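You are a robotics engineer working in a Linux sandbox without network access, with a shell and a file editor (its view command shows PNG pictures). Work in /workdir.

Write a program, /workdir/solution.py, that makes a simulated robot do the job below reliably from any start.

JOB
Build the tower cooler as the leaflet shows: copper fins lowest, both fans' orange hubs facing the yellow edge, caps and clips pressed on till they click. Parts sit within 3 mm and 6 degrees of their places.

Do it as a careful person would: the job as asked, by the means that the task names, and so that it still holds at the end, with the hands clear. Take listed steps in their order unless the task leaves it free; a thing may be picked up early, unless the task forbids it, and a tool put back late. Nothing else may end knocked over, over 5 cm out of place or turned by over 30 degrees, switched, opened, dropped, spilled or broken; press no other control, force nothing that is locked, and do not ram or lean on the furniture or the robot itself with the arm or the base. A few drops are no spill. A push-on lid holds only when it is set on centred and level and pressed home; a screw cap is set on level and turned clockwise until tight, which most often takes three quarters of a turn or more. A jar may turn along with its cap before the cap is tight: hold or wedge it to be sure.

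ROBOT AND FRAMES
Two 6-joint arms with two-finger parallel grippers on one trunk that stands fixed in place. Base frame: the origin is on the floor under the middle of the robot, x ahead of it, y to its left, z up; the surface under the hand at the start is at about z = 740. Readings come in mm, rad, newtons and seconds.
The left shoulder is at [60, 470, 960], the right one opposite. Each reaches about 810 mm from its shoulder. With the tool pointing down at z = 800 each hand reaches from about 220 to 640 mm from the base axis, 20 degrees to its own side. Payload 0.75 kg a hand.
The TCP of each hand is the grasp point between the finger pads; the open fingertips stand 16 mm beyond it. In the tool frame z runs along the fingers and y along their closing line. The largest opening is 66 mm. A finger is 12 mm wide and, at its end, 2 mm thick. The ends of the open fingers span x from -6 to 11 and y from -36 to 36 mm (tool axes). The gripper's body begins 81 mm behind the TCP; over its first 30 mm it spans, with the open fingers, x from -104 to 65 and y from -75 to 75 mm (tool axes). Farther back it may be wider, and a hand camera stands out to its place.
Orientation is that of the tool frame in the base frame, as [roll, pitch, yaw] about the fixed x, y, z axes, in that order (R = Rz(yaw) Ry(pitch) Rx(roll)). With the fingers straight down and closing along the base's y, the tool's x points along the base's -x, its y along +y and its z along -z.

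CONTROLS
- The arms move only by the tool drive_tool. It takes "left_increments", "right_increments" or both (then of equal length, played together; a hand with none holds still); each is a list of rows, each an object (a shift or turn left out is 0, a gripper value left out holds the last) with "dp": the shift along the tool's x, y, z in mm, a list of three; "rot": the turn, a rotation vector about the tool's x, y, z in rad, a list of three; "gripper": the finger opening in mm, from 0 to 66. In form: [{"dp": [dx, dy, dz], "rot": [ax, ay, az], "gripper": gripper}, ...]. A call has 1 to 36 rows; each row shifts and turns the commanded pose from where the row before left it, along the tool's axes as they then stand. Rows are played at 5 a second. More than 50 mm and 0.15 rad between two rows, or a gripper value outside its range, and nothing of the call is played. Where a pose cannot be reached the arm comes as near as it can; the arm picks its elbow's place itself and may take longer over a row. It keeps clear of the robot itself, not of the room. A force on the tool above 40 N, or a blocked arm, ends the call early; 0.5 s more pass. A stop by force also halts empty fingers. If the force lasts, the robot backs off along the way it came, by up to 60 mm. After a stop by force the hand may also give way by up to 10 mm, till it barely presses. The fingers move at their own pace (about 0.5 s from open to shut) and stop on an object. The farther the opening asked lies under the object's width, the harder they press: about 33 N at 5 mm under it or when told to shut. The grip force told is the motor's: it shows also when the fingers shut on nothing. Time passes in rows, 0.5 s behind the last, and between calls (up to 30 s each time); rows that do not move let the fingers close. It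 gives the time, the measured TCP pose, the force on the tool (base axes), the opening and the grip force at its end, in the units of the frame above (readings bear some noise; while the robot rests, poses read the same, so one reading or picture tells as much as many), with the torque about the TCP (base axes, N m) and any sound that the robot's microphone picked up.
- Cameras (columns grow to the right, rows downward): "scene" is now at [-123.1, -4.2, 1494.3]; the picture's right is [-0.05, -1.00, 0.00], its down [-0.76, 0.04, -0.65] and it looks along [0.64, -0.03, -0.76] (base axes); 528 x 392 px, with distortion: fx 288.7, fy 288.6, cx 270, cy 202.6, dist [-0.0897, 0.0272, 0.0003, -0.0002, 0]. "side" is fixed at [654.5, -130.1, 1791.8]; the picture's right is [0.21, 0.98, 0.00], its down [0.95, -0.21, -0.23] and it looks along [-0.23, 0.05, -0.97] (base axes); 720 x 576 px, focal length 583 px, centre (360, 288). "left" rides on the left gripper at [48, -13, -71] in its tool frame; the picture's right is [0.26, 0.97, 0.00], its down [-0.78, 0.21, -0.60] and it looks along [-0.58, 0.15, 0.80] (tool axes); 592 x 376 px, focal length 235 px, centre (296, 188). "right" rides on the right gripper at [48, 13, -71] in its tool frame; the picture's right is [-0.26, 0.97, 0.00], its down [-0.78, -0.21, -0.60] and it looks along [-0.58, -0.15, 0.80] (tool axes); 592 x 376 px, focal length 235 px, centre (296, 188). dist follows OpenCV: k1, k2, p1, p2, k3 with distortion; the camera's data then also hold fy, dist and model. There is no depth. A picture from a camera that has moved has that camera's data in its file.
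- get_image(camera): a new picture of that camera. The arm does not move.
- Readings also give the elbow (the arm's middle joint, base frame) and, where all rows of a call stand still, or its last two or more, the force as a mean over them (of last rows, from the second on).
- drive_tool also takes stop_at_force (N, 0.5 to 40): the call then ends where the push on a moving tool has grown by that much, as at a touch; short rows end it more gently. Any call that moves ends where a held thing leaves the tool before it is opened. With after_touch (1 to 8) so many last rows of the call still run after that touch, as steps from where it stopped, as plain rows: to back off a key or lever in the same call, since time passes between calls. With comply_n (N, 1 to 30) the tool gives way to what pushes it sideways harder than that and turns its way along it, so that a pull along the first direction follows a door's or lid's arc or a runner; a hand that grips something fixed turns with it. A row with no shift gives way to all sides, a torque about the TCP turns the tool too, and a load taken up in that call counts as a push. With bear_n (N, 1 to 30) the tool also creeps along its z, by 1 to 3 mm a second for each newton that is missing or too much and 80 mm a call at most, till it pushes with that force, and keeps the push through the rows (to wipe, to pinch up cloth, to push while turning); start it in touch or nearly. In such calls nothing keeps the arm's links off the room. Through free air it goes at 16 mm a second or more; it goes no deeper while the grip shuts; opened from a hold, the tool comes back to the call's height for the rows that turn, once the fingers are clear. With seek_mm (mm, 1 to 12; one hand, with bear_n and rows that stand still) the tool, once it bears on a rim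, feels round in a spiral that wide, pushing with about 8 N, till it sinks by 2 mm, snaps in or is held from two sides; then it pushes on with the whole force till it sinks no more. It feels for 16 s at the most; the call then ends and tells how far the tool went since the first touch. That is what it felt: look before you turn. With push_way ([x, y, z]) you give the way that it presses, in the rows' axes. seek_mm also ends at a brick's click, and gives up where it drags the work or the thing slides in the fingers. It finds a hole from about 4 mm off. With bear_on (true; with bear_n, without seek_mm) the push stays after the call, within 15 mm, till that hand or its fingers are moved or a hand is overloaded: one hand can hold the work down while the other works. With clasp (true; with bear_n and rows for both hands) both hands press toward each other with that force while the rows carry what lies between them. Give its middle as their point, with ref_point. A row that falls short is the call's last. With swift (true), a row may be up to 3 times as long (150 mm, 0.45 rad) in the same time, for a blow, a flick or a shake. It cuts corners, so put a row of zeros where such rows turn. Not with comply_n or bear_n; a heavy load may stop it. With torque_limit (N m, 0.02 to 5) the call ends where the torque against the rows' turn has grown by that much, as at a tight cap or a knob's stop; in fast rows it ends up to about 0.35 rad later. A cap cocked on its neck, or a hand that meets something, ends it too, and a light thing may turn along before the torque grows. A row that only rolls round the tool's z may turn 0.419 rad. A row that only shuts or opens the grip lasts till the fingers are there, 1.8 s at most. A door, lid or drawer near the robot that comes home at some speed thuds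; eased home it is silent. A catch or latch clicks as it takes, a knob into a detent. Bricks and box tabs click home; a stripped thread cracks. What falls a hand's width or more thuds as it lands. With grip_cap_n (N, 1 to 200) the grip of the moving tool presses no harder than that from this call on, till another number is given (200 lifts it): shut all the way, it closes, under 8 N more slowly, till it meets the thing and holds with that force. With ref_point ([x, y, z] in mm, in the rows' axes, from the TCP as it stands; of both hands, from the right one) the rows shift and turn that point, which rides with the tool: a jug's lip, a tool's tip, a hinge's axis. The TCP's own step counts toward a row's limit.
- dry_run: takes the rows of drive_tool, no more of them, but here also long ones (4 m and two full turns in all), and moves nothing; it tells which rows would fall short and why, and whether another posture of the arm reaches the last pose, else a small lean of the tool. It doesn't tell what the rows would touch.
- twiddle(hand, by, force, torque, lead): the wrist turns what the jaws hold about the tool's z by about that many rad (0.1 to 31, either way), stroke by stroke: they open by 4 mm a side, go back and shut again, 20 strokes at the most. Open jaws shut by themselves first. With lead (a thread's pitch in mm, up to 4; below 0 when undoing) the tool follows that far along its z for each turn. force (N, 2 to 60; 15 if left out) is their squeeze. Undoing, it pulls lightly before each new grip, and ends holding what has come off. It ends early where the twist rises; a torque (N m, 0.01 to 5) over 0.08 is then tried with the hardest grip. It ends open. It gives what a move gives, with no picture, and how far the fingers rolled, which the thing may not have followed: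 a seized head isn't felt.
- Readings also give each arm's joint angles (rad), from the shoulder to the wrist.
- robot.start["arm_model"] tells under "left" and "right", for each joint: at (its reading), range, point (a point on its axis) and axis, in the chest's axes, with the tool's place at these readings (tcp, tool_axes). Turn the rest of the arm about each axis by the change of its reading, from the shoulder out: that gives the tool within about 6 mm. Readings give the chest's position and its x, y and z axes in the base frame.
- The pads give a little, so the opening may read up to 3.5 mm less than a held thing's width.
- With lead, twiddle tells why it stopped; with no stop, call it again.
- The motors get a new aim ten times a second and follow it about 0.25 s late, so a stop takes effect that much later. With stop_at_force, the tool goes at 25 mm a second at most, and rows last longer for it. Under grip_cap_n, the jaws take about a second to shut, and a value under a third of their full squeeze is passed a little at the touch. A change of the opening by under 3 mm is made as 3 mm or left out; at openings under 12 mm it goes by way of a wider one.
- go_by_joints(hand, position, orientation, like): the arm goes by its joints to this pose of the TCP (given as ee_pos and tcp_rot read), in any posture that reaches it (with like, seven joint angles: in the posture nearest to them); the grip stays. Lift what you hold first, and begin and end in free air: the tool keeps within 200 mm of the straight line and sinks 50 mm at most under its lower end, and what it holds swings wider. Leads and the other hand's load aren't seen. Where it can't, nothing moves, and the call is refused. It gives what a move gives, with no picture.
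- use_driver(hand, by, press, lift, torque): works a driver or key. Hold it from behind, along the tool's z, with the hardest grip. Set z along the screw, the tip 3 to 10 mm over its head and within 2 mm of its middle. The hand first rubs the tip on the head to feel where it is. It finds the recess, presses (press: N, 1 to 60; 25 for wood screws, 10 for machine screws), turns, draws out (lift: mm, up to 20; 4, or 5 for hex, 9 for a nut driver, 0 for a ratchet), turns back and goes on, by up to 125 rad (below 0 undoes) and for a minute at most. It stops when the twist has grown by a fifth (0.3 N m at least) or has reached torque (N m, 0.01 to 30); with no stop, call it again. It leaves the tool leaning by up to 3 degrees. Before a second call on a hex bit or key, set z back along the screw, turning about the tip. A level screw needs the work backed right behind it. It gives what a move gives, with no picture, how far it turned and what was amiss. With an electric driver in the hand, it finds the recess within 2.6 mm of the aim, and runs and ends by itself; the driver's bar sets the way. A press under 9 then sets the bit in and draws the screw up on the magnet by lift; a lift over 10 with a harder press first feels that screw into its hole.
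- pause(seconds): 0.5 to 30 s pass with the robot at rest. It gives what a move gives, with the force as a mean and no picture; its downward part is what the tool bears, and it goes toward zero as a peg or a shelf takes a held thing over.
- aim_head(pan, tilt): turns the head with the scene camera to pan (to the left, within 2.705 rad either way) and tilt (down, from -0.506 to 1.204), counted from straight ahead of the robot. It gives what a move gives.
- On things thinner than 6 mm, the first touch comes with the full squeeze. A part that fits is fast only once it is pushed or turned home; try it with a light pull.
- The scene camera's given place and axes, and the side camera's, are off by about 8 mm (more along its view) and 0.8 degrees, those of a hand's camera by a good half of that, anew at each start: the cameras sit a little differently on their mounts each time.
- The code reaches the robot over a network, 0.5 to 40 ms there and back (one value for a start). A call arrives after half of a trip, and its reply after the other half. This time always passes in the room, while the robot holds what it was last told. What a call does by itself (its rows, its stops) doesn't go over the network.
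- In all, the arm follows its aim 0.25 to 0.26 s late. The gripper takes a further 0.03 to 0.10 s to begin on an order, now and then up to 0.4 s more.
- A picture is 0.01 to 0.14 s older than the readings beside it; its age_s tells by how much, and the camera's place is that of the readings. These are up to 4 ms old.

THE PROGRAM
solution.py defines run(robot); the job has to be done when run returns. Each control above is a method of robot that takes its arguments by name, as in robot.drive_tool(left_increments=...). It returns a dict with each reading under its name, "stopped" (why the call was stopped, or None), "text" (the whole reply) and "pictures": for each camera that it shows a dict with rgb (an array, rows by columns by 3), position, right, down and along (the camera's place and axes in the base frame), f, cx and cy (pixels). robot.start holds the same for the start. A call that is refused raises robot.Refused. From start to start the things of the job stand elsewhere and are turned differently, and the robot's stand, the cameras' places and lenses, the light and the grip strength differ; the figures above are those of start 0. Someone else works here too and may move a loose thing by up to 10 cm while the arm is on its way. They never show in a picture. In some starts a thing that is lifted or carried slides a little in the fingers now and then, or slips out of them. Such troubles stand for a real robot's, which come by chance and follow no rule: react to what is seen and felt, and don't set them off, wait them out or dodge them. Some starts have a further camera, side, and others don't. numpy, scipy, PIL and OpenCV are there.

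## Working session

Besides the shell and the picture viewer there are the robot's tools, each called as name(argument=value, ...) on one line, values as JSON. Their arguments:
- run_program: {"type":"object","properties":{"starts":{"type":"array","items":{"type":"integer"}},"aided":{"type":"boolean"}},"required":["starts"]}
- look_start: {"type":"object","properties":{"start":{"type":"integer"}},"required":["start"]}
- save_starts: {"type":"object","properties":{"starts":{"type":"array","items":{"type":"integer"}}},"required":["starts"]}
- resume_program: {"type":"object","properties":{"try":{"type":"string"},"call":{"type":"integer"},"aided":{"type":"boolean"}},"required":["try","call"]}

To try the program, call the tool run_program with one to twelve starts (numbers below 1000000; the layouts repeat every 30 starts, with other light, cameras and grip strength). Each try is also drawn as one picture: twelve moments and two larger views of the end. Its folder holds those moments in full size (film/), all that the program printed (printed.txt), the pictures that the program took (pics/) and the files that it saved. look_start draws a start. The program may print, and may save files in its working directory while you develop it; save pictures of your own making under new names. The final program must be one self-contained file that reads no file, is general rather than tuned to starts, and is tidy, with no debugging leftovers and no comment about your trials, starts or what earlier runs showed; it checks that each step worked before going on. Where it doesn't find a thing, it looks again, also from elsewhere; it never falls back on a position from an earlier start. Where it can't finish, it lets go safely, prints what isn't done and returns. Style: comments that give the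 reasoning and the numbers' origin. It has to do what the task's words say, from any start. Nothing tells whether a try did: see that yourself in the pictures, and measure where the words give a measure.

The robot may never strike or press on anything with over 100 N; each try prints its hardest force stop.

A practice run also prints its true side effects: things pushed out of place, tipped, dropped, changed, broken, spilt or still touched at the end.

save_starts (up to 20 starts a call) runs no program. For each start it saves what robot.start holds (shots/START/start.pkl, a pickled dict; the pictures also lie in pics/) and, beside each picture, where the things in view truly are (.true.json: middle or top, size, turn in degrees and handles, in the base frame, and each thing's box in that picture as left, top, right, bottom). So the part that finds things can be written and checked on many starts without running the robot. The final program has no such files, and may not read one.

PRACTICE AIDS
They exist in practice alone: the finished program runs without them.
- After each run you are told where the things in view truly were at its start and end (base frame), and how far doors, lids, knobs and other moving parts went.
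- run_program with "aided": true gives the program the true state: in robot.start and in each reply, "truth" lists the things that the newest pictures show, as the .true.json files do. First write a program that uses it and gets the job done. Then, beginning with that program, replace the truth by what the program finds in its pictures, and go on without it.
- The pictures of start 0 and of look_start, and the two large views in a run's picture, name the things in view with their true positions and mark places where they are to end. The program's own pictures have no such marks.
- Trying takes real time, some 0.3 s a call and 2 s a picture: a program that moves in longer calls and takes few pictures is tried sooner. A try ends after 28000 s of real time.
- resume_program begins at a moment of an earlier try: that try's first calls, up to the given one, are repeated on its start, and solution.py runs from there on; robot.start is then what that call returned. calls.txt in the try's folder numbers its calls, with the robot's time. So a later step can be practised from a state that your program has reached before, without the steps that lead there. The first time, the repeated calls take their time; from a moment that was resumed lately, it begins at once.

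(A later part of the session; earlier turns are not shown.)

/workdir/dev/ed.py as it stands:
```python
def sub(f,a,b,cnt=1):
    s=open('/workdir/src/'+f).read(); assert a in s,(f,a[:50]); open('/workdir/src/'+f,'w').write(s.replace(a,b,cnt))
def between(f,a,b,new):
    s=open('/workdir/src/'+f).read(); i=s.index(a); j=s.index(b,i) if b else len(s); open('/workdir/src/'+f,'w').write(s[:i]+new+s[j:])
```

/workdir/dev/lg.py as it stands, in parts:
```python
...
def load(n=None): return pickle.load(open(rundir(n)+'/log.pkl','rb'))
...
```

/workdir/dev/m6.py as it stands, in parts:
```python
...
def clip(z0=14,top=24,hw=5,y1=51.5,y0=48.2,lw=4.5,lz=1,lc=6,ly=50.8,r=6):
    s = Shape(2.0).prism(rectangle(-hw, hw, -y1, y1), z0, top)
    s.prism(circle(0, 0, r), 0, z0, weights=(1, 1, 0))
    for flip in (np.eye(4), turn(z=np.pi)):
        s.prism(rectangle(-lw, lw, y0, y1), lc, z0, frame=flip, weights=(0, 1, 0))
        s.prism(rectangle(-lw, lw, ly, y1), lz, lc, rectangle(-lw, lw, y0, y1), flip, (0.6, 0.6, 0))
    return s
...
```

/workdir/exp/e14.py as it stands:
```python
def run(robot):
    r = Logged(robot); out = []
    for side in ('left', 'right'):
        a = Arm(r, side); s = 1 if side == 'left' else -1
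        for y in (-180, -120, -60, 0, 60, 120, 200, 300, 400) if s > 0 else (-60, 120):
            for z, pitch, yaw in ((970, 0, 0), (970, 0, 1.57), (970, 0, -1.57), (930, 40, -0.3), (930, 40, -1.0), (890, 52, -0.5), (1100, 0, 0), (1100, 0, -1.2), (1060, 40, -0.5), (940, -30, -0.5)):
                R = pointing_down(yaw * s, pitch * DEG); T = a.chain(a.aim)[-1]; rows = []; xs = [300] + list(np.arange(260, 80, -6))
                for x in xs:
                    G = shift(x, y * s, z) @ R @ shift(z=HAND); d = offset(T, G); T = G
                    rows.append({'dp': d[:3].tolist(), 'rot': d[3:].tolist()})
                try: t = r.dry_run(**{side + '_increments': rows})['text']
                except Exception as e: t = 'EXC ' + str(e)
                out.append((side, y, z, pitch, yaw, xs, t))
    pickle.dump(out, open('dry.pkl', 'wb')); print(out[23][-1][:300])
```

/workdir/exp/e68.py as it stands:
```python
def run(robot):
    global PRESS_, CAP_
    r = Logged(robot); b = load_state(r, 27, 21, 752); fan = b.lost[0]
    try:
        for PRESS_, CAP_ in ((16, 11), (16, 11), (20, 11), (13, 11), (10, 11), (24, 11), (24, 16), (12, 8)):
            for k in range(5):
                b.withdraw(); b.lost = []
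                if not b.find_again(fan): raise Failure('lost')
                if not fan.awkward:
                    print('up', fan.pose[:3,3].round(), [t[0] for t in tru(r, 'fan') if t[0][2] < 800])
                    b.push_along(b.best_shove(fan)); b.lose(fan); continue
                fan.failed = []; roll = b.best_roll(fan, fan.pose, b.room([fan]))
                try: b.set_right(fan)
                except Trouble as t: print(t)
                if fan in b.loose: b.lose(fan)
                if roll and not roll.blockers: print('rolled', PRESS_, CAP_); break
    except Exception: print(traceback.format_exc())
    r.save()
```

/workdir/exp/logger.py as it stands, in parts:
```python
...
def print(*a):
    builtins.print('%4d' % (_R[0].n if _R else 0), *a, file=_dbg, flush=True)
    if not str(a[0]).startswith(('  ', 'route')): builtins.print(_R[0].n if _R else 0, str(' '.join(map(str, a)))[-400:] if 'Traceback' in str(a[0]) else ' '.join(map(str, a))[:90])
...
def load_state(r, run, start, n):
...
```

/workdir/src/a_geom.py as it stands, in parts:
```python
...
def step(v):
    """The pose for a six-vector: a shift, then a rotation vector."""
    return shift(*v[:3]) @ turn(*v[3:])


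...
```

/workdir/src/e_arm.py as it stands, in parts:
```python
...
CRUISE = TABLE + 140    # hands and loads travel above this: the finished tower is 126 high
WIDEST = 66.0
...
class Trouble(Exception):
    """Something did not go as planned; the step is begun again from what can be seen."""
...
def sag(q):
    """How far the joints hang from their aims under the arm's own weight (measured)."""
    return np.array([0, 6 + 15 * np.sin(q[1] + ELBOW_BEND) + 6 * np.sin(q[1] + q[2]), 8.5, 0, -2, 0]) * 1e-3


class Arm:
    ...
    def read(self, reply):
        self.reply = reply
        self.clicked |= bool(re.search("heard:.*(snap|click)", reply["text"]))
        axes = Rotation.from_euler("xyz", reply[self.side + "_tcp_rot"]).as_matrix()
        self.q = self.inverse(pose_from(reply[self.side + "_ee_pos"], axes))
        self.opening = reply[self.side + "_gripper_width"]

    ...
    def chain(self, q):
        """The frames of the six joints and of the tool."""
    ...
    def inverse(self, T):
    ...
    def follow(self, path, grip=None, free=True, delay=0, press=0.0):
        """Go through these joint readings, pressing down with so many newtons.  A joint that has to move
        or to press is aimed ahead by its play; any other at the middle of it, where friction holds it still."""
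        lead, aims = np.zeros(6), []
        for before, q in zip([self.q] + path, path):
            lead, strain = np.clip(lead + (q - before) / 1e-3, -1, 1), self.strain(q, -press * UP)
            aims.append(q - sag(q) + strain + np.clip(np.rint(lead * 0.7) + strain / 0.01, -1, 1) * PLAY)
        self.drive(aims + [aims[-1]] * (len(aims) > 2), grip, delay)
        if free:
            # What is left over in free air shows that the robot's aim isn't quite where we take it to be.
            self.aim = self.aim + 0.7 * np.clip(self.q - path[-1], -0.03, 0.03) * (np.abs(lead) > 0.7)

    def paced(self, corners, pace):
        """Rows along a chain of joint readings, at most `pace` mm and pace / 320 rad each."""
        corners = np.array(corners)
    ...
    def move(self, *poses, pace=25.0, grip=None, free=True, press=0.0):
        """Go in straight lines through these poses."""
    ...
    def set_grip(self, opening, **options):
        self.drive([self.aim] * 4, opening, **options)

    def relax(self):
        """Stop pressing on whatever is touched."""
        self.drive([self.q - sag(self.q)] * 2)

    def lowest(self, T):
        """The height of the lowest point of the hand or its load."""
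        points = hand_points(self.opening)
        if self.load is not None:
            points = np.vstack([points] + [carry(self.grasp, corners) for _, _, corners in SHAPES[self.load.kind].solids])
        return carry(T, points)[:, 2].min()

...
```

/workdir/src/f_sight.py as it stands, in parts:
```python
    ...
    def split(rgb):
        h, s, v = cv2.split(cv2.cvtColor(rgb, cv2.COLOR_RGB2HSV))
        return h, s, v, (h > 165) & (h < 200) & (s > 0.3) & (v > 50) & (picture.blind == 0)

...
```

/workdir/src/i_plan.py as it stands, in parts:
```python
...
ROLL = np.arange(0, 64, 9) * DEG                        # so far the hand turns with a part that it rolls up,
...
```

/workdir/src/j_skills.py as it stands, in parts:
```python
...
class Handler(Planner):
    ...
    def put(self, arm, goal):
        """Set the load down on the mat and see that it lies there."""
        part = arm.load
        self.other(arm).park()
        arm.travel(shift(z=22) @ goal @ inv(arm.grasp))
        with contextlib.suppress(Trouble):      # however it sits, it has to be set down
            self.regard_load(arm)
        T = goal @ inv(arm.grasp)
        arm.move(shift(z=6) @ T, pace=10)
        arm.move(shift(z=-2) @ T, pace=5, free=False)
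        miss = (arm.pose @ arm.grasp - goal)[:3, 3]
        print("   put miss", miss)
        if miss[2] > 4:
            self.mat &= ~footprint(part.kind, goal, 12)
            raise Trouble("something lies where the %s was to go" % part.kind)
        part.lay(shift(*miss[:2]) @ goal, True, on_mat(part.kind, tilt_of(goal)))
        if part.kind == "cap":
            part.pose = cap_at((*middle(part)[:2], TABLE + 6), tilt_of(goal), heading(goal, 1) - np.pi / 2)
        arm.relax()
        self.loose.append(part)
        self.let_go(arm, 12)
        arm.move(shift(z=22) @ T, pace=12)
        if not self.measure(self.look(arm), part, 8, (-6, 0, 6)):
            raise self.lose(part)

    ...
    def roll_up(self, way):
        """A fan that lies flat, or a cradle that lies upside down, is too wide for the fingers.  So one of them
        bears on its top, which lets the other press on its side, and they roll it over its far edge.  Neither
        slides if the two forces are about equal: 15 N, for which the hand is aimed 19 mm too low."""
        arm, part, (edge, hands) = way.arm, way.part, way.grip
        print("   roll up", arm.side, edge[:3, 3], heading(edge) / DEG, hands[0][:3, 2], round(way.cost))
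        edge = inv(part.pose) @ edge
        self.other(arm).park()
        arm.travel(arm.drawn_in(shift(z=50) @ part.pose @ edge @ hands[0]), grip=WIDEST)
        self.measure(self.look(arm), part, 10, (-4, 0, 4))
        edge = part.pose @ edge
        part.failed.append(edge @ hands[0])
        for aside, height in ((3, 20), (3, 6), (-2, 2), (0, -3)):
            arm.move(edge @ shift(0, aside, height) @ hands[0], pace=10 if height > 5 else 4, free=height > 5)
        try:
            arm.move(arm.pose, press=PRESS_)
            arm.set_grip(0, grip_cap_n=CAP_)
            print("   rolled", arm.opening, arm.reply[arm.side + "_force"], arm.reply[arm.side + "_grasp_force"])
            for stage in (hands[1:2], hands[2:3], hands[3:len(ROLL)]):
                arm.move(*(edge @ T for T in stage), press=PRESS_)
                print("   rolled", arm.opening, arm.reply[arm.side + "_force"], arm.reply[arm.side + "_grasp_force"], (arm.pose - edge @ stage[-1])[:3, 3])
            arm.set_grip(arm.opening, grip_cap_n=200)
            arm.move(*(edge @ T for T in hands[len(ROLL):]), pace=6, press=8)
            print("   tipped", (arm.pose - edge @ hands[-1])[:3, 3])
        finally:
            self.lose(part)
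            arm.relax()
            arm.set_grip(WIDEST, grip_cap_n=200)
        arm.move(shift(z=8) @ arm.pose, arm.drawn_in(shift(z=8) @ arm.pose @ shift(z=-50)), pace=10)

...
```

```bash
cd /workdir; cat > /tmp/t4.py <<'E'
import pickle,sys,numpy as np
np.set_printoptions(precision=2,suppress=True,linewidth=200)
run=int(sys.argv[1])
L=pickle.load(open('/workdir/runs/%03d_start21/log.pkl'%run,'rb'))
for a,b in zip(sys.argv[2::2],sys.argv[3::2]):
    for e in L:
        if int(a)<=e['n']<=int(b) and e['name']!='get_image':
            o=e['out']; f=[t for t in o.get('truth',[]) if t['name']=='cooler fan' and t['centre'][1]<-100]
            print(e['n'],len(e['kw'].get('right_increments',[])),o['right_ee_pos'],o['right_tcp_rot'],o['right_force'],o['right_gripper_width'],o['right_grasp_force'],f and (f[0]['centre'],f[0]['yaw']), e['kw'].get('grip_cap_n',''))
            if 'out of reach' in o['text']: print([l[:300] for l in o['text'].split('\n') if 'reach' in l])
E
python /tmp/t4.py 39 775 792 845 858| cut -c1-400
```

```text
775 6 [550.3, -257.4, 792.0] [2.922, 0.005, -3.131] [2.1, 0.4, 21.3] 65.3 8.9 ([546.0, -258.0, 763.0], -90.0) 
776 14 [558.4, -310.4, 807.7] [2.129, 0.052, 3.098] [0.6, -0.8, 19.5] 65.1 9.7 ([547.0, -285.0, 781.0], -90.0) 
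777 4 [558.6, -310.5, 810.2] [2.122, 0.053, 3.096] [-0.4, 1.4, 1.4] 65.3 0.5 ([547.0, -282.0, 781.0], -90.0) 200
["right hand out of reach, approached as far as the arm can: row 1 (row 1: the arm can't take that pose from this posture; short by 0.0 mm and 0.07 rad)"]
778 2 [558.6, -310.5, 810.2] [2.122, 0.052, 3.098] [-0.2, 0.3, 0.9] 65.3 1.4 ([547.0, -282.0, 781.0], -90.0) 
779 4 [558.7, -310.5, 810.2] [2.122, 0.052, 3.098] [0.0, 1.3, 0.9] 65.3 1.4 ([547.0, -282.0, 781.0], -90.0) 200
780 11 [540.2, -311.3, 892.3] [2.115, 0.045, 3.112] [-0.2, 0.2, -2.4] 65.1 0.0 ([543.0, -251.0, 752.0], -88.0) 
781 13 [510.2, -296.9, 974.9] [3.084, 0.005, -2.749] [-0.3, 0.2, -1.5] 0.0 26.0 ([543.0, -251.0, 752.0], -88.0) 
783 11 [473.5, -254.6, 903.7] [3.11, -0.052, 2.777] [1.4, 0.2, 0.1] 0.0 25.9 ([543.0, -251.0, 752.0], -88.0) 
785 10 [559.2, -260.7, 902.3] [3.086, 0.063, -2.705] [-5.4, -1.4, -0.4] 0.0 25.7 ([543.0, -251.0, 752.0], -88.0) 
787 8 [526.2, -249.0, 800.0] [-3.06, -0.065, -3.086] [1.9, 0.0, 1.1] 66.0 0.0 ([543.0, -251.0, 752.0], -88.0) 
789 6 [528.2, -247.3, 785.7] [-3.049, -0.061, -3.087] [-9.4, -6.0, 15.4] 65.1 0.1 ([553.0, -245.0, 752.0], -88.0) 
790 5 [533.0, -243.6, 784.9] [-3.06, -0.045, -3.089] [-16.4, -10.7, 28.3] 64.2 0.1 ([558.0, -242.0, 752.0], -88.0) 
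791 7 [533.9, -243.6, 785.8] [-3.061, -0.044, -3.089] [-2.6, -1.9, 4.6] 65.8 0.0 ([559.0, -241.0, 752.0], -89.0) 
792 11 [532.5, -243.8, 895.4] [-3.067, -0.054, -3.075] [1.0, 0.2, -0.9] 66.0 0.1 ([559.0, -241.0, 752.0], -89.0) 
845 6 [543.5, -237.8, 786.0] [-3.049, -0.066, -3.1] [-7.8, -4.5, 10.2] 65.3 0.1 ([563.0, -238.0, 752.0], -89.0) 
846 5 [550.4, -233.5, 785.2] [-3.06, -0.048, -3.099] [-11.3, -6.2, 22.9] 64.6 0.0 ([570.0, -234.0, 752.0], -90.0) 
847 6 [552.8, -232.6, 784.8] [-3.068, -0.035, -3.084] [-18.0, -8.8, 28.7] 64.4 0.1 ([572.0, -233.0, 752.0], -90.0) 
848 7 [556.8, -230.9, 784.7] [-3.072, -0.021, -3.088] [-16.7, -7.2, 28.9] 64.4 0.1 ([576.0, -231.0, 752.0], -90.0) 
849 1 [557.1, -230.9, 784.7] [-3.077, -0.012, -3.087] [0.5, -1.7, 30.6] 64.9 0.0 ([576.0, -231.0, 752.0], -90.0) 
850 4 [551.4, -209.5, 781.0] [-3.096, 0.002, -3.068] [4.9, 8.5, 22.3] 0.0 17.1 ([573.0, -241.0, 752.0], -88.0) 11
851 5 [553.0, -212.6, 782.5] [3.034, 0.012, -3.072] [3.8, 8.4, 22.5] 0.0 17.8 ([573.0, -241.0, 752.0], -88.0) 
852 5 [553.3, -218.7, 784.1] [2.884, 0.019, -3.086] [7.8, 10.1, 15.3] 0.0 17.3 ([572.0, -244.0, 752.0], -88.0) 
853 13 [558.5, -295.1, 782.6] [2.152, 0.019, -3.138] [-0.2, 2.4, 6.9] 0.0 18.1 ([567.0, -286.0, 752.0], -87.0) 
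854 4 [558.5, -295.2, 782.5] [2.152, 0.019, -3.138] [1.1, 1.9, 6.9] 0.0 17.0 ([567.0, -286.0, 752.0], -87.0) 200
855 14 [557.7, -337.4, 782.4] [2.143, 0.019, -3.136] [-3.5, 2.8, 5.5] 0.0 17.5 ([567.0, -296.0, 752.0], -85.0) 
856 2 [557.9, -337.6, 782.0] [2.138, 0.026, -3.137] [-2.1, -1.0, 12.4] 0.0 17.4 ([567.0, -296.0, 752.0], -85.0) 
857 4 [558.7, -321.4, 807.8] [2.095, 0.044, -3.116] [-0.2, -0.2, 0.9] 55.9 0.1 ([568.0, -295.0, 754.0], -85.0) 200
858 11 [555.6, -321.7, 916.6] [2.089, 0.026, -3.105] [0.0, -1.8, -3.6] 55.9 0.5 ([566.0, -297.0, 859.0], -85.0) 
```

```bash
cd /workdir; cat > /tmp/t5.py <<'E'
import sys; sys.path.insert(0,'/workdir/dev')
from off import *
np.set_printoptions(precision=1,suppress=True,linewidth=200)
b=load_state(None,27,21,752); a=b.arms[1]
L=pickle.load(open('/workdir/runs/039_start21/log.pkl','rb'))
T=a.chain(a.aim)[-1]; prev=None
for e in L:
    if e['name']!='drive_tool' or 'right_increments' not in e['kw'] or e['n']>800: continue
    if prev is not None: U=a.chain(prev-sag(prev))[-1]
    else: U=T
    for row in e['kw']['right_increments']: T=T@step(np.r_[row['dp'],row['rot']]); U=U@step(np.r_[row['dp'],row['rot']])
    a.read(e['out']); prev=a.q
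    print(e['n'],(a.q-sag(a.q)-a.inverse(T))*1000,(a.q-sag(a.q)-a.inverse(U))*1000, (a.q*100).round())
    if e['n'] in (777,): print(e['out']['text'][:1500]); print(e['kw'])
E
python /tmp/t5.py | cut -c1-600
```

```text
754 [ -7.1 -13.6  19.    2.9  -5.6  -2. ] [ -7.1 -13.6  19.    2.9  -5.6  -2. ] [ 29.  65.  82.   6. 158.  -4.]
756 [-10.1  15.1  -3.1   2.   -0.2 -11. ] [ -4.1  25.8 -15.1  -0.8   1.7  -9.3] [ 44.  51. 132.   6. 130.  79.]
758 [-0.5 -6.5  3.7  1.1  4.2  2.9] [  8.1 -24.6  12.8  -0.5   1.3  11.7] [ 36.  73.  88.   7. 144.  -8.]
760 [ 2.2 -1.5  0.6 -4.2  5.2  6.1] [ 3.1  4.4 -2.4 -5.3  0.9  3.2] [ 23.  73.  67.  12. 167. -81.]
762 [-9.4 20.5 -9.2  3.4  3.1 -7.4] [-12.1  20.6  -7.3   6.3  -4.2 -15. ] [ 45.  49. 131.   6. 133.  80.]
764 [ 0.9 -7.9  7.   1.   2.2  9. ] [  8.8 -32.2  23.7  -1.3  -4.8  14.1] [ 37.  71.  93.   7. 141.  -8.]
766 [ -6.2  -6.1 -13.3   3.2   8.5  -7.6] [ -7.5   1.9 -20.6   0.4   5.7 -16.1] [ 46.  84. 102.  -6. 132.  45.]
768 [ -8.  -10.8  -4.5   2.7   0.6  -5.8] [-2.  -3.9  7.6 -0.5 -7.4  1.9] [ 46.  89. 106.  -6. 124.  47.]
769 [ -8.3 -13.5   0.7  -1.1  -4.6  -7.3] [-0.4 -2.7  5.3 -3.9 -5.4 -1.6] [ 46.  91. 106.  -6. 121.  47.]
770 [  1.4  -9.1 -10.2   5.5   2.7   2.6] [  9.7   4.1 -10.1   6.5   7.   10. ] [ 46.  91. 107.  -6. 121.  47.]
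771 [ -7.5 -16.8   0.9   1.5  13.6   0.4] [-8.9 -7.9 11.5 -3.8 10.7 -2.2] [ 46.  92. 106.  -7. 121.  48.]
772 [ -2.3 -40.4 -29.6  -7.5  -2.8  -1.5] [  5.2 -22.4 -32.8  -9.  -15.3  -2. ] [ 46.  92. 106.  -7. 121.  48.]
773 [ -2.2 -43.  -24.2  -8.5  -3.   -2.1] [ 0.  -2.6  5.4 -1.  -0.1 -0.6] [ 46.  92. 107.  -7. 121.  48.]
774 [  5.4 -37.7 -35.3 -15.2  14.5   5.3] [  7.4   6.2 -13.4 -12.3  18.7   9.9] [ 40.  84. 118.   7. 110.  35.]
775 [  5.1 -41.  -32.3 -10.4   8.3   7.5] [-0.7 -1.5  0.7  2.3 -4.1  0.6] [ 33.  79. 128.  24. 101.  20.]
776 [ -4.  -38.3 -21.7  33.5  11.7  -1.8] [-13.6   4.4   7.2  22.1   2.8  -8.1] [ -2.  84. 147. 117. 117. -70.]
777 [ -5.6 -41.8 -19.9  39.2  16.2  -3.2] [-1.7 -3.5  1.8  5.7  4.6 -1.4] [ -2.  84. 147. 118. 117. -70.]
clock: 1156.9
left_ee_pos: [259.7, 526.4, 958.2]
left_tcp_rot: [3.089, -0.024, 3.129]
left_force: [-0.2, -0.2, -0.4]
left_mean force: [0.67, -0.04, -0.24]
left_torque: [0.03, -0.03, 0.02]
left_gripper_width: 0.0
left_grasp_force: 26.3
left_joint angles: [-0.222, -0.438, 0.0, 2.346, -0.059, 1.246, -0.216]
left_elbow: [-12.0, 454.0, 1257.0]
right_ee_pos: [558.6, -310.5, 810.2]
right_tcp_rot: [2.122, 0.053, 3.096]
right_force: [-0.4, 1.4, 1.4]
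right_mean force: [-0.38, -0.11, 2.32]
right_torque: [0.09, 0.01, 0.02]
right_gripper_width: 65.3
right_grasp_force: 0.5
right_joint angles: [-0.021, 0.841, 0.0, 1.466, 1.175, 1.175, -0.702]
right_elbow: [323.0, -476.0, 1115.9]
right hand out of reach, approached as far as the arm can: row 1 (row 1: the arm can't take that pose from this posture; short by 0.0 mm and 0.07 rad)
right joints allow a turn about the tool's z of: [3.665, -2.269]
chest position: [-0.0, 0.0, 959.9]
chest axes: [[1.0, 0.0, 0.0], [0.0, 1.0, 0.0], [0.0, 0.0, 1.0]]
head pan, tilt: [-0.246, 0.808]
{'right_increments': [{'dp': [0.0, -0.0, 0.0], 'rot': [-0.0, 0.0, 0.0], 'gripper': 65.1}, {'dp': [0.0, -0.0, 0.0], 'rot': [-0.0, 0.0, 0.0]}, {'dp': [0.0, -0.0, 0.0], 'rot': [-0.0, 0.0, 0.0]}, {'dp': [0.0, -0.0, 0.0], 'rot': [-0.0, 0.0, 0.0]}], 'grip_cap_n': 200}
778 [ -5.7 -40.7 -22.4  37.1  18.5  -1.5] [-0.   1.1 -2.5 -2.   2.3  1.7] [ -2.  84. 146. 117. 118. -70.]
779 [ -5.7 -40.4 -23.   37.   18.7  -1.2] [ 0.   0.3 -0.6 -0.1  0.1  0.3] [ -2.  84. 146. 117. 118. -70.]
780 [ -19.9  -13.5   92.7   65.9  -33.9 -118.3] [  -4.4   27.   112.    29.2  -49.3 -112.9] [ -3.  63. 155. 113. 125. -58.]
781 [ -22.5  -89.2  184.6   20.8 -135.3   -3. ] [-6.5  3.2 -4.7 -0.9  9.1  3.9] [ 34.  45. 123.   6. 147.  -6.]
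783 [ -14.5  -73.6  107.7   12.7 -115.1   -3.4] [ -0.  -25.2 -12.8  -6.4  -1.1  -3. ] [ 45.  46. 145.   6. 124.  80.]
785 [  -9.  -102.7  171.5   15.7 -132.9    5.2] [ 9.8 -0.9 16.2 -3.1  0.2 12.3] [ 38.  68. 108.   6. 133.  -8.]
787 [ -14.1  -66.1   89.2   18.  -106.7    4.3] [-10.6  -5.2 -11.5   8.3  -3.4 -18. ] [ 46.  82. 117.  -5. 124.  42.]
789 [-14.2 -76.   79.2  10.4 -73.9   0.9] [ -1.  -15.5   0.1  -7.   28.4  -4. ] [ 47.  85. 116.  -6. 122.  43.]
790 [-14.  -99.2  73.2   8.2 -60.9  -4.3] [ -0.2 -25.1  -3.1  -2.3  12.   -4.8] [ 47.  86. 114.  -6. 121.  44.]
791 [   0.  -116.5   69.3   17.2  -35.1   -0.4] [ 14.2 -18.7  -2.    7.8  25.2   4.3] [ 47.  86. 114.  -6. 121.  44.]
792 [  -6.  -109.9   97.4   19.   -46.3    5.3] [-2.3 15.3 17.6  2.4 -9.6  4.5] [ 46.  73. 101.  -5. 148.  40.]
793 [  -8.6 -115.3   88.9   24.9  -47.5   -8.7] [ 6.5 -8.1  0.2 -0.7 -9.8 -3.4] [ 35.  48. 109.   6. 155.  -5.]
795 [  -8.8 -130.6   69.1   16.7  -38.1  -12.1] [ -8.6 -24.9  -2.5  -0.7   4.1  -8.1] [ 45.  53. 123.   6. 136.  81.]
797 [  -1.8 -165.2  154.3   22.4  -74.6    2.5] [ 9.9 -4.2 20.3 -2.9 -3.6 15.3] [ 38.  79.  78.   6. 147.  -6.]
799 [  -3.1 -140.9   93.6   17.   -50.7   -0.7] [ -8.    1.6 -18.9   1.7   5.6 -13.2] [ 46.  91.  90.  -6. 138.  43.]
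```

```bash
cd /workdir; python - <<'E'
exec(open('/workdir/dev/ed.py').read())
sub('e_arm.py','''            # What is left over in free air shows that the robot's aim isn't quite where we take it to be.
            self.aim = self.aim + 0.7 * np.clip(self.q - path[-1], -0.03, 0.03) * (np.abs(lead) > 0.7)
''','''            # What is left over in free air shows that the robot's aim isn't quite where we take it to be.
            # Low down, a large miss may as well come from touching something.
            miss, most = self.q - path[-1], 0.3 if self.lowest(self.pose) > CRUISE - 50 > 0 else 0.03
            self.aim = self.aim + np.clip(miss, -most, most) * np.where(np.abs(miss) > 0.03, 0.9, 0.7 * (np.abs(lead) > 0.7))
'''.replace(' > 0 else',' else'))
between('j_skills.py','            arm.set_grip(0, grip_cap_n=CAP_)','        finally:','''            arm.set_grip(58, grip_cap_n=CAP_)
            print("   rolled", arm.opening, arm.reply[arm.side + "_force"], arm.reply[arm.side + "_grasp_force"])
            for stage in (hands[1:2], hands[2:len(ROLL)]):
                arm.move(*(edge @ T for T in stage), press=PRESS_)
                print("   rolled", arm.opening, arm.reply[arm.side + "_force"], arm.reply[arm.side + "_grasp_force"], (arm.pose - edge @ stage[-1])[:3, 3])
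                if arm.opening < 59:
                    raise Trouble("the fingers slid off the %s" % part.kind)
            arm.move(*(edge @ T for T in hands[len(ROLL):]), pace=6, press=7)
            print("   tipped", (arm.pose - edge @ hands[-1])[:3, 3])
''')
sub('j_skills.py','''            arm.relax()
            arm.set_grip(WIDEST, grip_cap_n=200)''','''            arm.relax()
            arm.set_grip(WIDEST, grip_cap_n=200)''')
E
sed -i 's/((16, 11), (16, 11), (20, 11), (13, 11), (10, 11), (24, 11), (24, 16), (12, 8))/((14, 11), (14, 11), (17, 11), (11, 11), (8, 11), (17, 15), (11, 8), (14, 11))/' exp/e68.py; ./mk.sh exp/e68.py
```

```text
UNDEFINED PRESS_ in roll_up
UNDEFINED CAP_ in roll_up
UNDEFINED PRESS_ in run
UNDEFINED CAP_ in run
```

resume_program(try="runs/027_start21", call=752, aided=true)

```text
start 21: the program ran to its end; ended at 1727 s after 378 calls; force stops 0; side effects: none; picture: runs/040_start21/film.png
truly, at the start (base frame, mm): cooler core middle [512.0, 26.0, 796.0], turned -74.0 degrees; fan cradle middle [462.0, -128.0, 751.0], turned 4.0 degrees; copper fin pack middle [508.0, 200.0, 759.0], turned -103.0 degrees; copper fin pack middle [605.0, 289.0, 759.0], turned -103.0 degrees; aluminium fin pack middle [459.0, 322.0, 759.0], turned -103.0 degrees; aluminium fin pack middle [581.0, 184.0, 759.0], turned -103.0 degrees; aluminium fin pack middle [435.0, 217.0, 759.0], turned -103.0 degrees; aluminium fin pack middle [532.0, 306.0, 759.0], turned -103.0 degrees; top cover middle [595.0, -173.0, 744.0], turned -8.0 degrees; cooler fan middle [603.0, -257.0, 780.0], turned 41.0 degrees; cooler fan middle [701.0, -300.0, 780.0], turned -156.0 degrees; pipe cap middle [409.0, -49.0, 746.0], turned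 -126.0 degrees; pipe cap middle [313.0, -107.0, 746.0], turned -12.0 degrees; pipe cap middle [631.0, -120.0, 746.0], turned 91.0 degrees; pipe cap middle [534.0, -276.0, 746.0], turned -143.0 degrees; fan clip middle [597.0, -387.0, 746.0], turned -165.0 degrees
truly, at the end (base frame, mm): cooler core middle [339.0, -3.0, 796.0], turned -7.0 degrees; fan cradle middle [339.0, -3.0, 779.0], turned -7.0 degrees; copper fin pack middle [339.0, -3.0, 788.0], turned -7.0 degrees; copper fin pack middle [339.0, -3.0, 797.0], turned -7.0 degrees; aluminium fin pack middle [339.0, -3.0, 814.0], turned -8.0 degrees; aluminium fin pack middle [339.0, -3.0, 830.0], turned -7.0 degrees; aluminium fin pack middle [339.0, -3.0, 805.0], turned -7.0 degrees; aluminium fin pack middle [339.0, -3.0, 822.0], turned -7.0 degrees; top cover middle [338.0, -3.0, 839.0], turned -7.0 degrees; cooler fan middle [334.0, -39.0, 817.0], turned -7.0 degrees; cooler fan middle [544.0, -304.0, 780.0], turned 148.0 degrees; pipe cap middle [320.0, -13.0, 850.0], turned -167.0 degrees; pipe cap middle [323.0, 11.0, 850.0], turned 12.0 degrees; pipe cap middle [357.0, 7.0, 850.0], turned 119.0 degrees; pipe cap middle [354.0, -17.0, 850.0], turned -103.0 degrees; fan clip middle [597.0, -387.0, 746.0], turned -165.0 degrees
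795 the fingers slid off the fan
795 rolled 14 11
816 rolled 14 11
827 up [ 543. -315.  740.] [[546.0, -308.0, 780.0]]
854 rolled 17 11
861 up [ 543. -315.  736.] [[546.0, -308.0, 780.0]]
888 rolled 11 11
913 up [ 544. -314.  740.] [[546.0, -307.0, 780.0]]
934 up [ 484. -286.  741.] [[546.0, -307.0, 780.0]]
955 up [ 536. -314.  741.] [[546.0, -307.0, 780.0]]
982 rolled 8 11
993 up [ 543. -314.  740.] [[546.0, -306.0, 780.0]]
1020 up [ 544. -314.  740.] [[546.0, -306.0, 780.0]]
1047 rolled 17 15
1058 up [ 543. -313.  740.] [[545.0, -306.0, 780.0]]
1085 up [ 543. -313.  740.] [[545.0, -306.0, 780.0]]
1109 the fingers slid off the fan
1109 rolled 11 8
1130 rolled 14 11
```

```bash
cd /workdir; grep -v "examine\|measure" runs/040_start21/debug.txt | cut -c1-120 | head -90
```

```text
 783    roll up right [ 544.97 -299.24  740.  ] -1.0712135355204222 [ 0.   -0.13 -0.99] 45
 791    rolled 62.8 [2.9, 0.4, 18.3] 9.9
 792    rolled 59.1 [1.2, 1.7, 17.6] 0.0 [-1.52  2.35 -1.28]
 793    rolled 57.0 [-3.6, 1.2, 18.6] 0.0 [-5.81 10.9   0.07]
 795 the fingers slid off the fan
 795 rolled 14 11
 802    roll up right [ 543.63 -302.04  740.  ] -0.47781052612879443 [ 0.   -0.13 -0.99] 45
 810    rolled 63.0 [3.7, 0.7, 17.5] 8.9
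 811    rolled 62.6 [3.4, 1.1, 18.2] 9.6 [-1.57  0.72 -0.13]
 812    rolled 62.3 [0.0, -1.1, 16.7] 8.8 [-1.39 -0.15  0.92]
 813    tipped [-1.37  0.92  2.65]
 816 rolled 14 11
 827 up [ 543. -315.  740.] [[546.0, -308.0, 780.0]]
 827    push along fan [-19.81 -34.75  -0.    -0.    -0.     0.  ]
 840    roll up right [ 543.09 -302.07  740.  ] -0.3367638220224291 [ 0.   -0.13 -0.99] 45
 848    rolled 65.1 [3.4, 1.4, 18.9] 9.6
 849    rolled 64.6 [3.0, 2.1, 19.9] 9.2 [-1.23 -0.07 -0.56]
 850    rolled 64.4 [0.7, 0.4, 18.2] 10.0 [-1.1  -0.88 -0.55]
 851    tipped [-1.21  3.    2.51]
 854 rolled 17 11
 861 up [ 543. -315.  736.] [[546.0, -308.0, 780.0]]
 861    push along fan [-19.84 -34.73  -0.05   0.    -0.     0.  ]
 874    roll up right [ 542.95 -301.74  740.  ] -0.012799330375397207 [ 0.   -0.13 -0.99] 45
 882    rolled 63.2 [2.8, 1.3, 15.6] 9.1
 883    rolled 62.8 [1.3, 1.1, 17.2] 8.8 [-0.86  0.57  0.01]
 884    rolled 62.8 [-0.2, 0.0, 14.3] 9.0 [-0.14 -0.46  0.92]
 885    tipped [-0.22  2.61  2.67]
 888 rolled 11 11
 913 up [ 544. -314.  740.] [[546.0, -307.0, 780.0]]
 913    push along fan [-20.35 -34.44  -0.     0.     0.    -0.  ]
 934 up [ 484. -286.  741.] [[546.0, -307.0, 780.0]]
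 934    push along fan [  0.43 -39.99  -0.51  -0.    -0.     0.  ]
 955 up [ 536. -314.  741.] [[546.0, -307.0, 780.0]]
 955    push along fan [19.86 34.66  2.09 -0.    0.   -0.  ]
 968    roll up right [ 542.59 -301.65  740.  ] 0.28433879769646686 [ 0.   -0.13 -0.99] 45
 976    rolled 63.0 [2.4, 1.5, 11.2] 9.7
 977    rolled 62.8 [2.6, 1.6, 11.8] 8.6 [-0.18 -0.06  0.58]
 978    rolled 61.0 [-2.1, 0.0, 10.9] 7.8 [ 0.3  -0.6   1.59]
 979    tipped [0.2  4.25 2.93]
 982 rolled 8 11
 993 up [ 543. -314.  740.] [[546.0, -306.0, 780.0]]
 993    push along fan [-20.89 -34.11   0.     0.    -0.     0.  ]
1020 up [ 544. -314.  740.] [[546.0, -306.0, 780.0]]
1020    push along fan [-20.99 -34.05  -0.     0.     0.    -0.  ]
1033    roll up right [ 542.8  -300.59  740.  ] 1.6114255453266326 [ 0.   -0.13 -0.99] 45
1041    rolled 63.7 [0.7, 0.5, 18.2] 15.6
1042    rolled 63.7 [2.2, 2.1, 20.8] 15.8 [-1.07 -0.26 -0.05]
1043    rolled 62.8 [-0.5, -1.1, 19.4] 12.2 [-0.8  -1.55  0.24]
1044    tipped [-0.64  4.38  2.47]
1047 rolled 17 15
1058 up [ 543. -313.  740.] [[545.0, -306.0, 780.0]]
1058    push along fan [-21.5  -33.73  -0.     0.     0.    -0.  ]
1085 up [ 543. -313.  740.] [[545.0, -306.0, 780.0]]
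1085    push along fan [-21.64 -33.64  -0.     0.     0.     0.  ]
1098    roll up right [ 542.26 -298.18  740.  ] 0.9793894534988702 [ 0.   -0.13 -0.99] 45
1106    rolled 64.9 [2.4, 1.9, 14.8] 6.8
1107    rolled 58.0 [1.8, 1.2, 14.8] 0.1 [-0.95 -0.52 -1.84]
1109 the fingers slid off the fan
1109 rolled 11 8
1116    roll up right [ 542.02 -298.31  740.  ] 1.4147778089346912 [ 0.   -0.13 -0.99] 45
1124    rolled 63.9 [2.1, 0.6, 18.1] 8.9
1125    rolled 63.7 [2.7, 1.3, 17.5] 9.4 [ 0.42  0.43 -0.03]
1126    rolled 63.2 [1.1, -0.4, 15.3] 9.5 [ 0.59 -0.59  0.85]
1127    tipped [0.63 1.88 2.88]
1130 rolled 14 11
```

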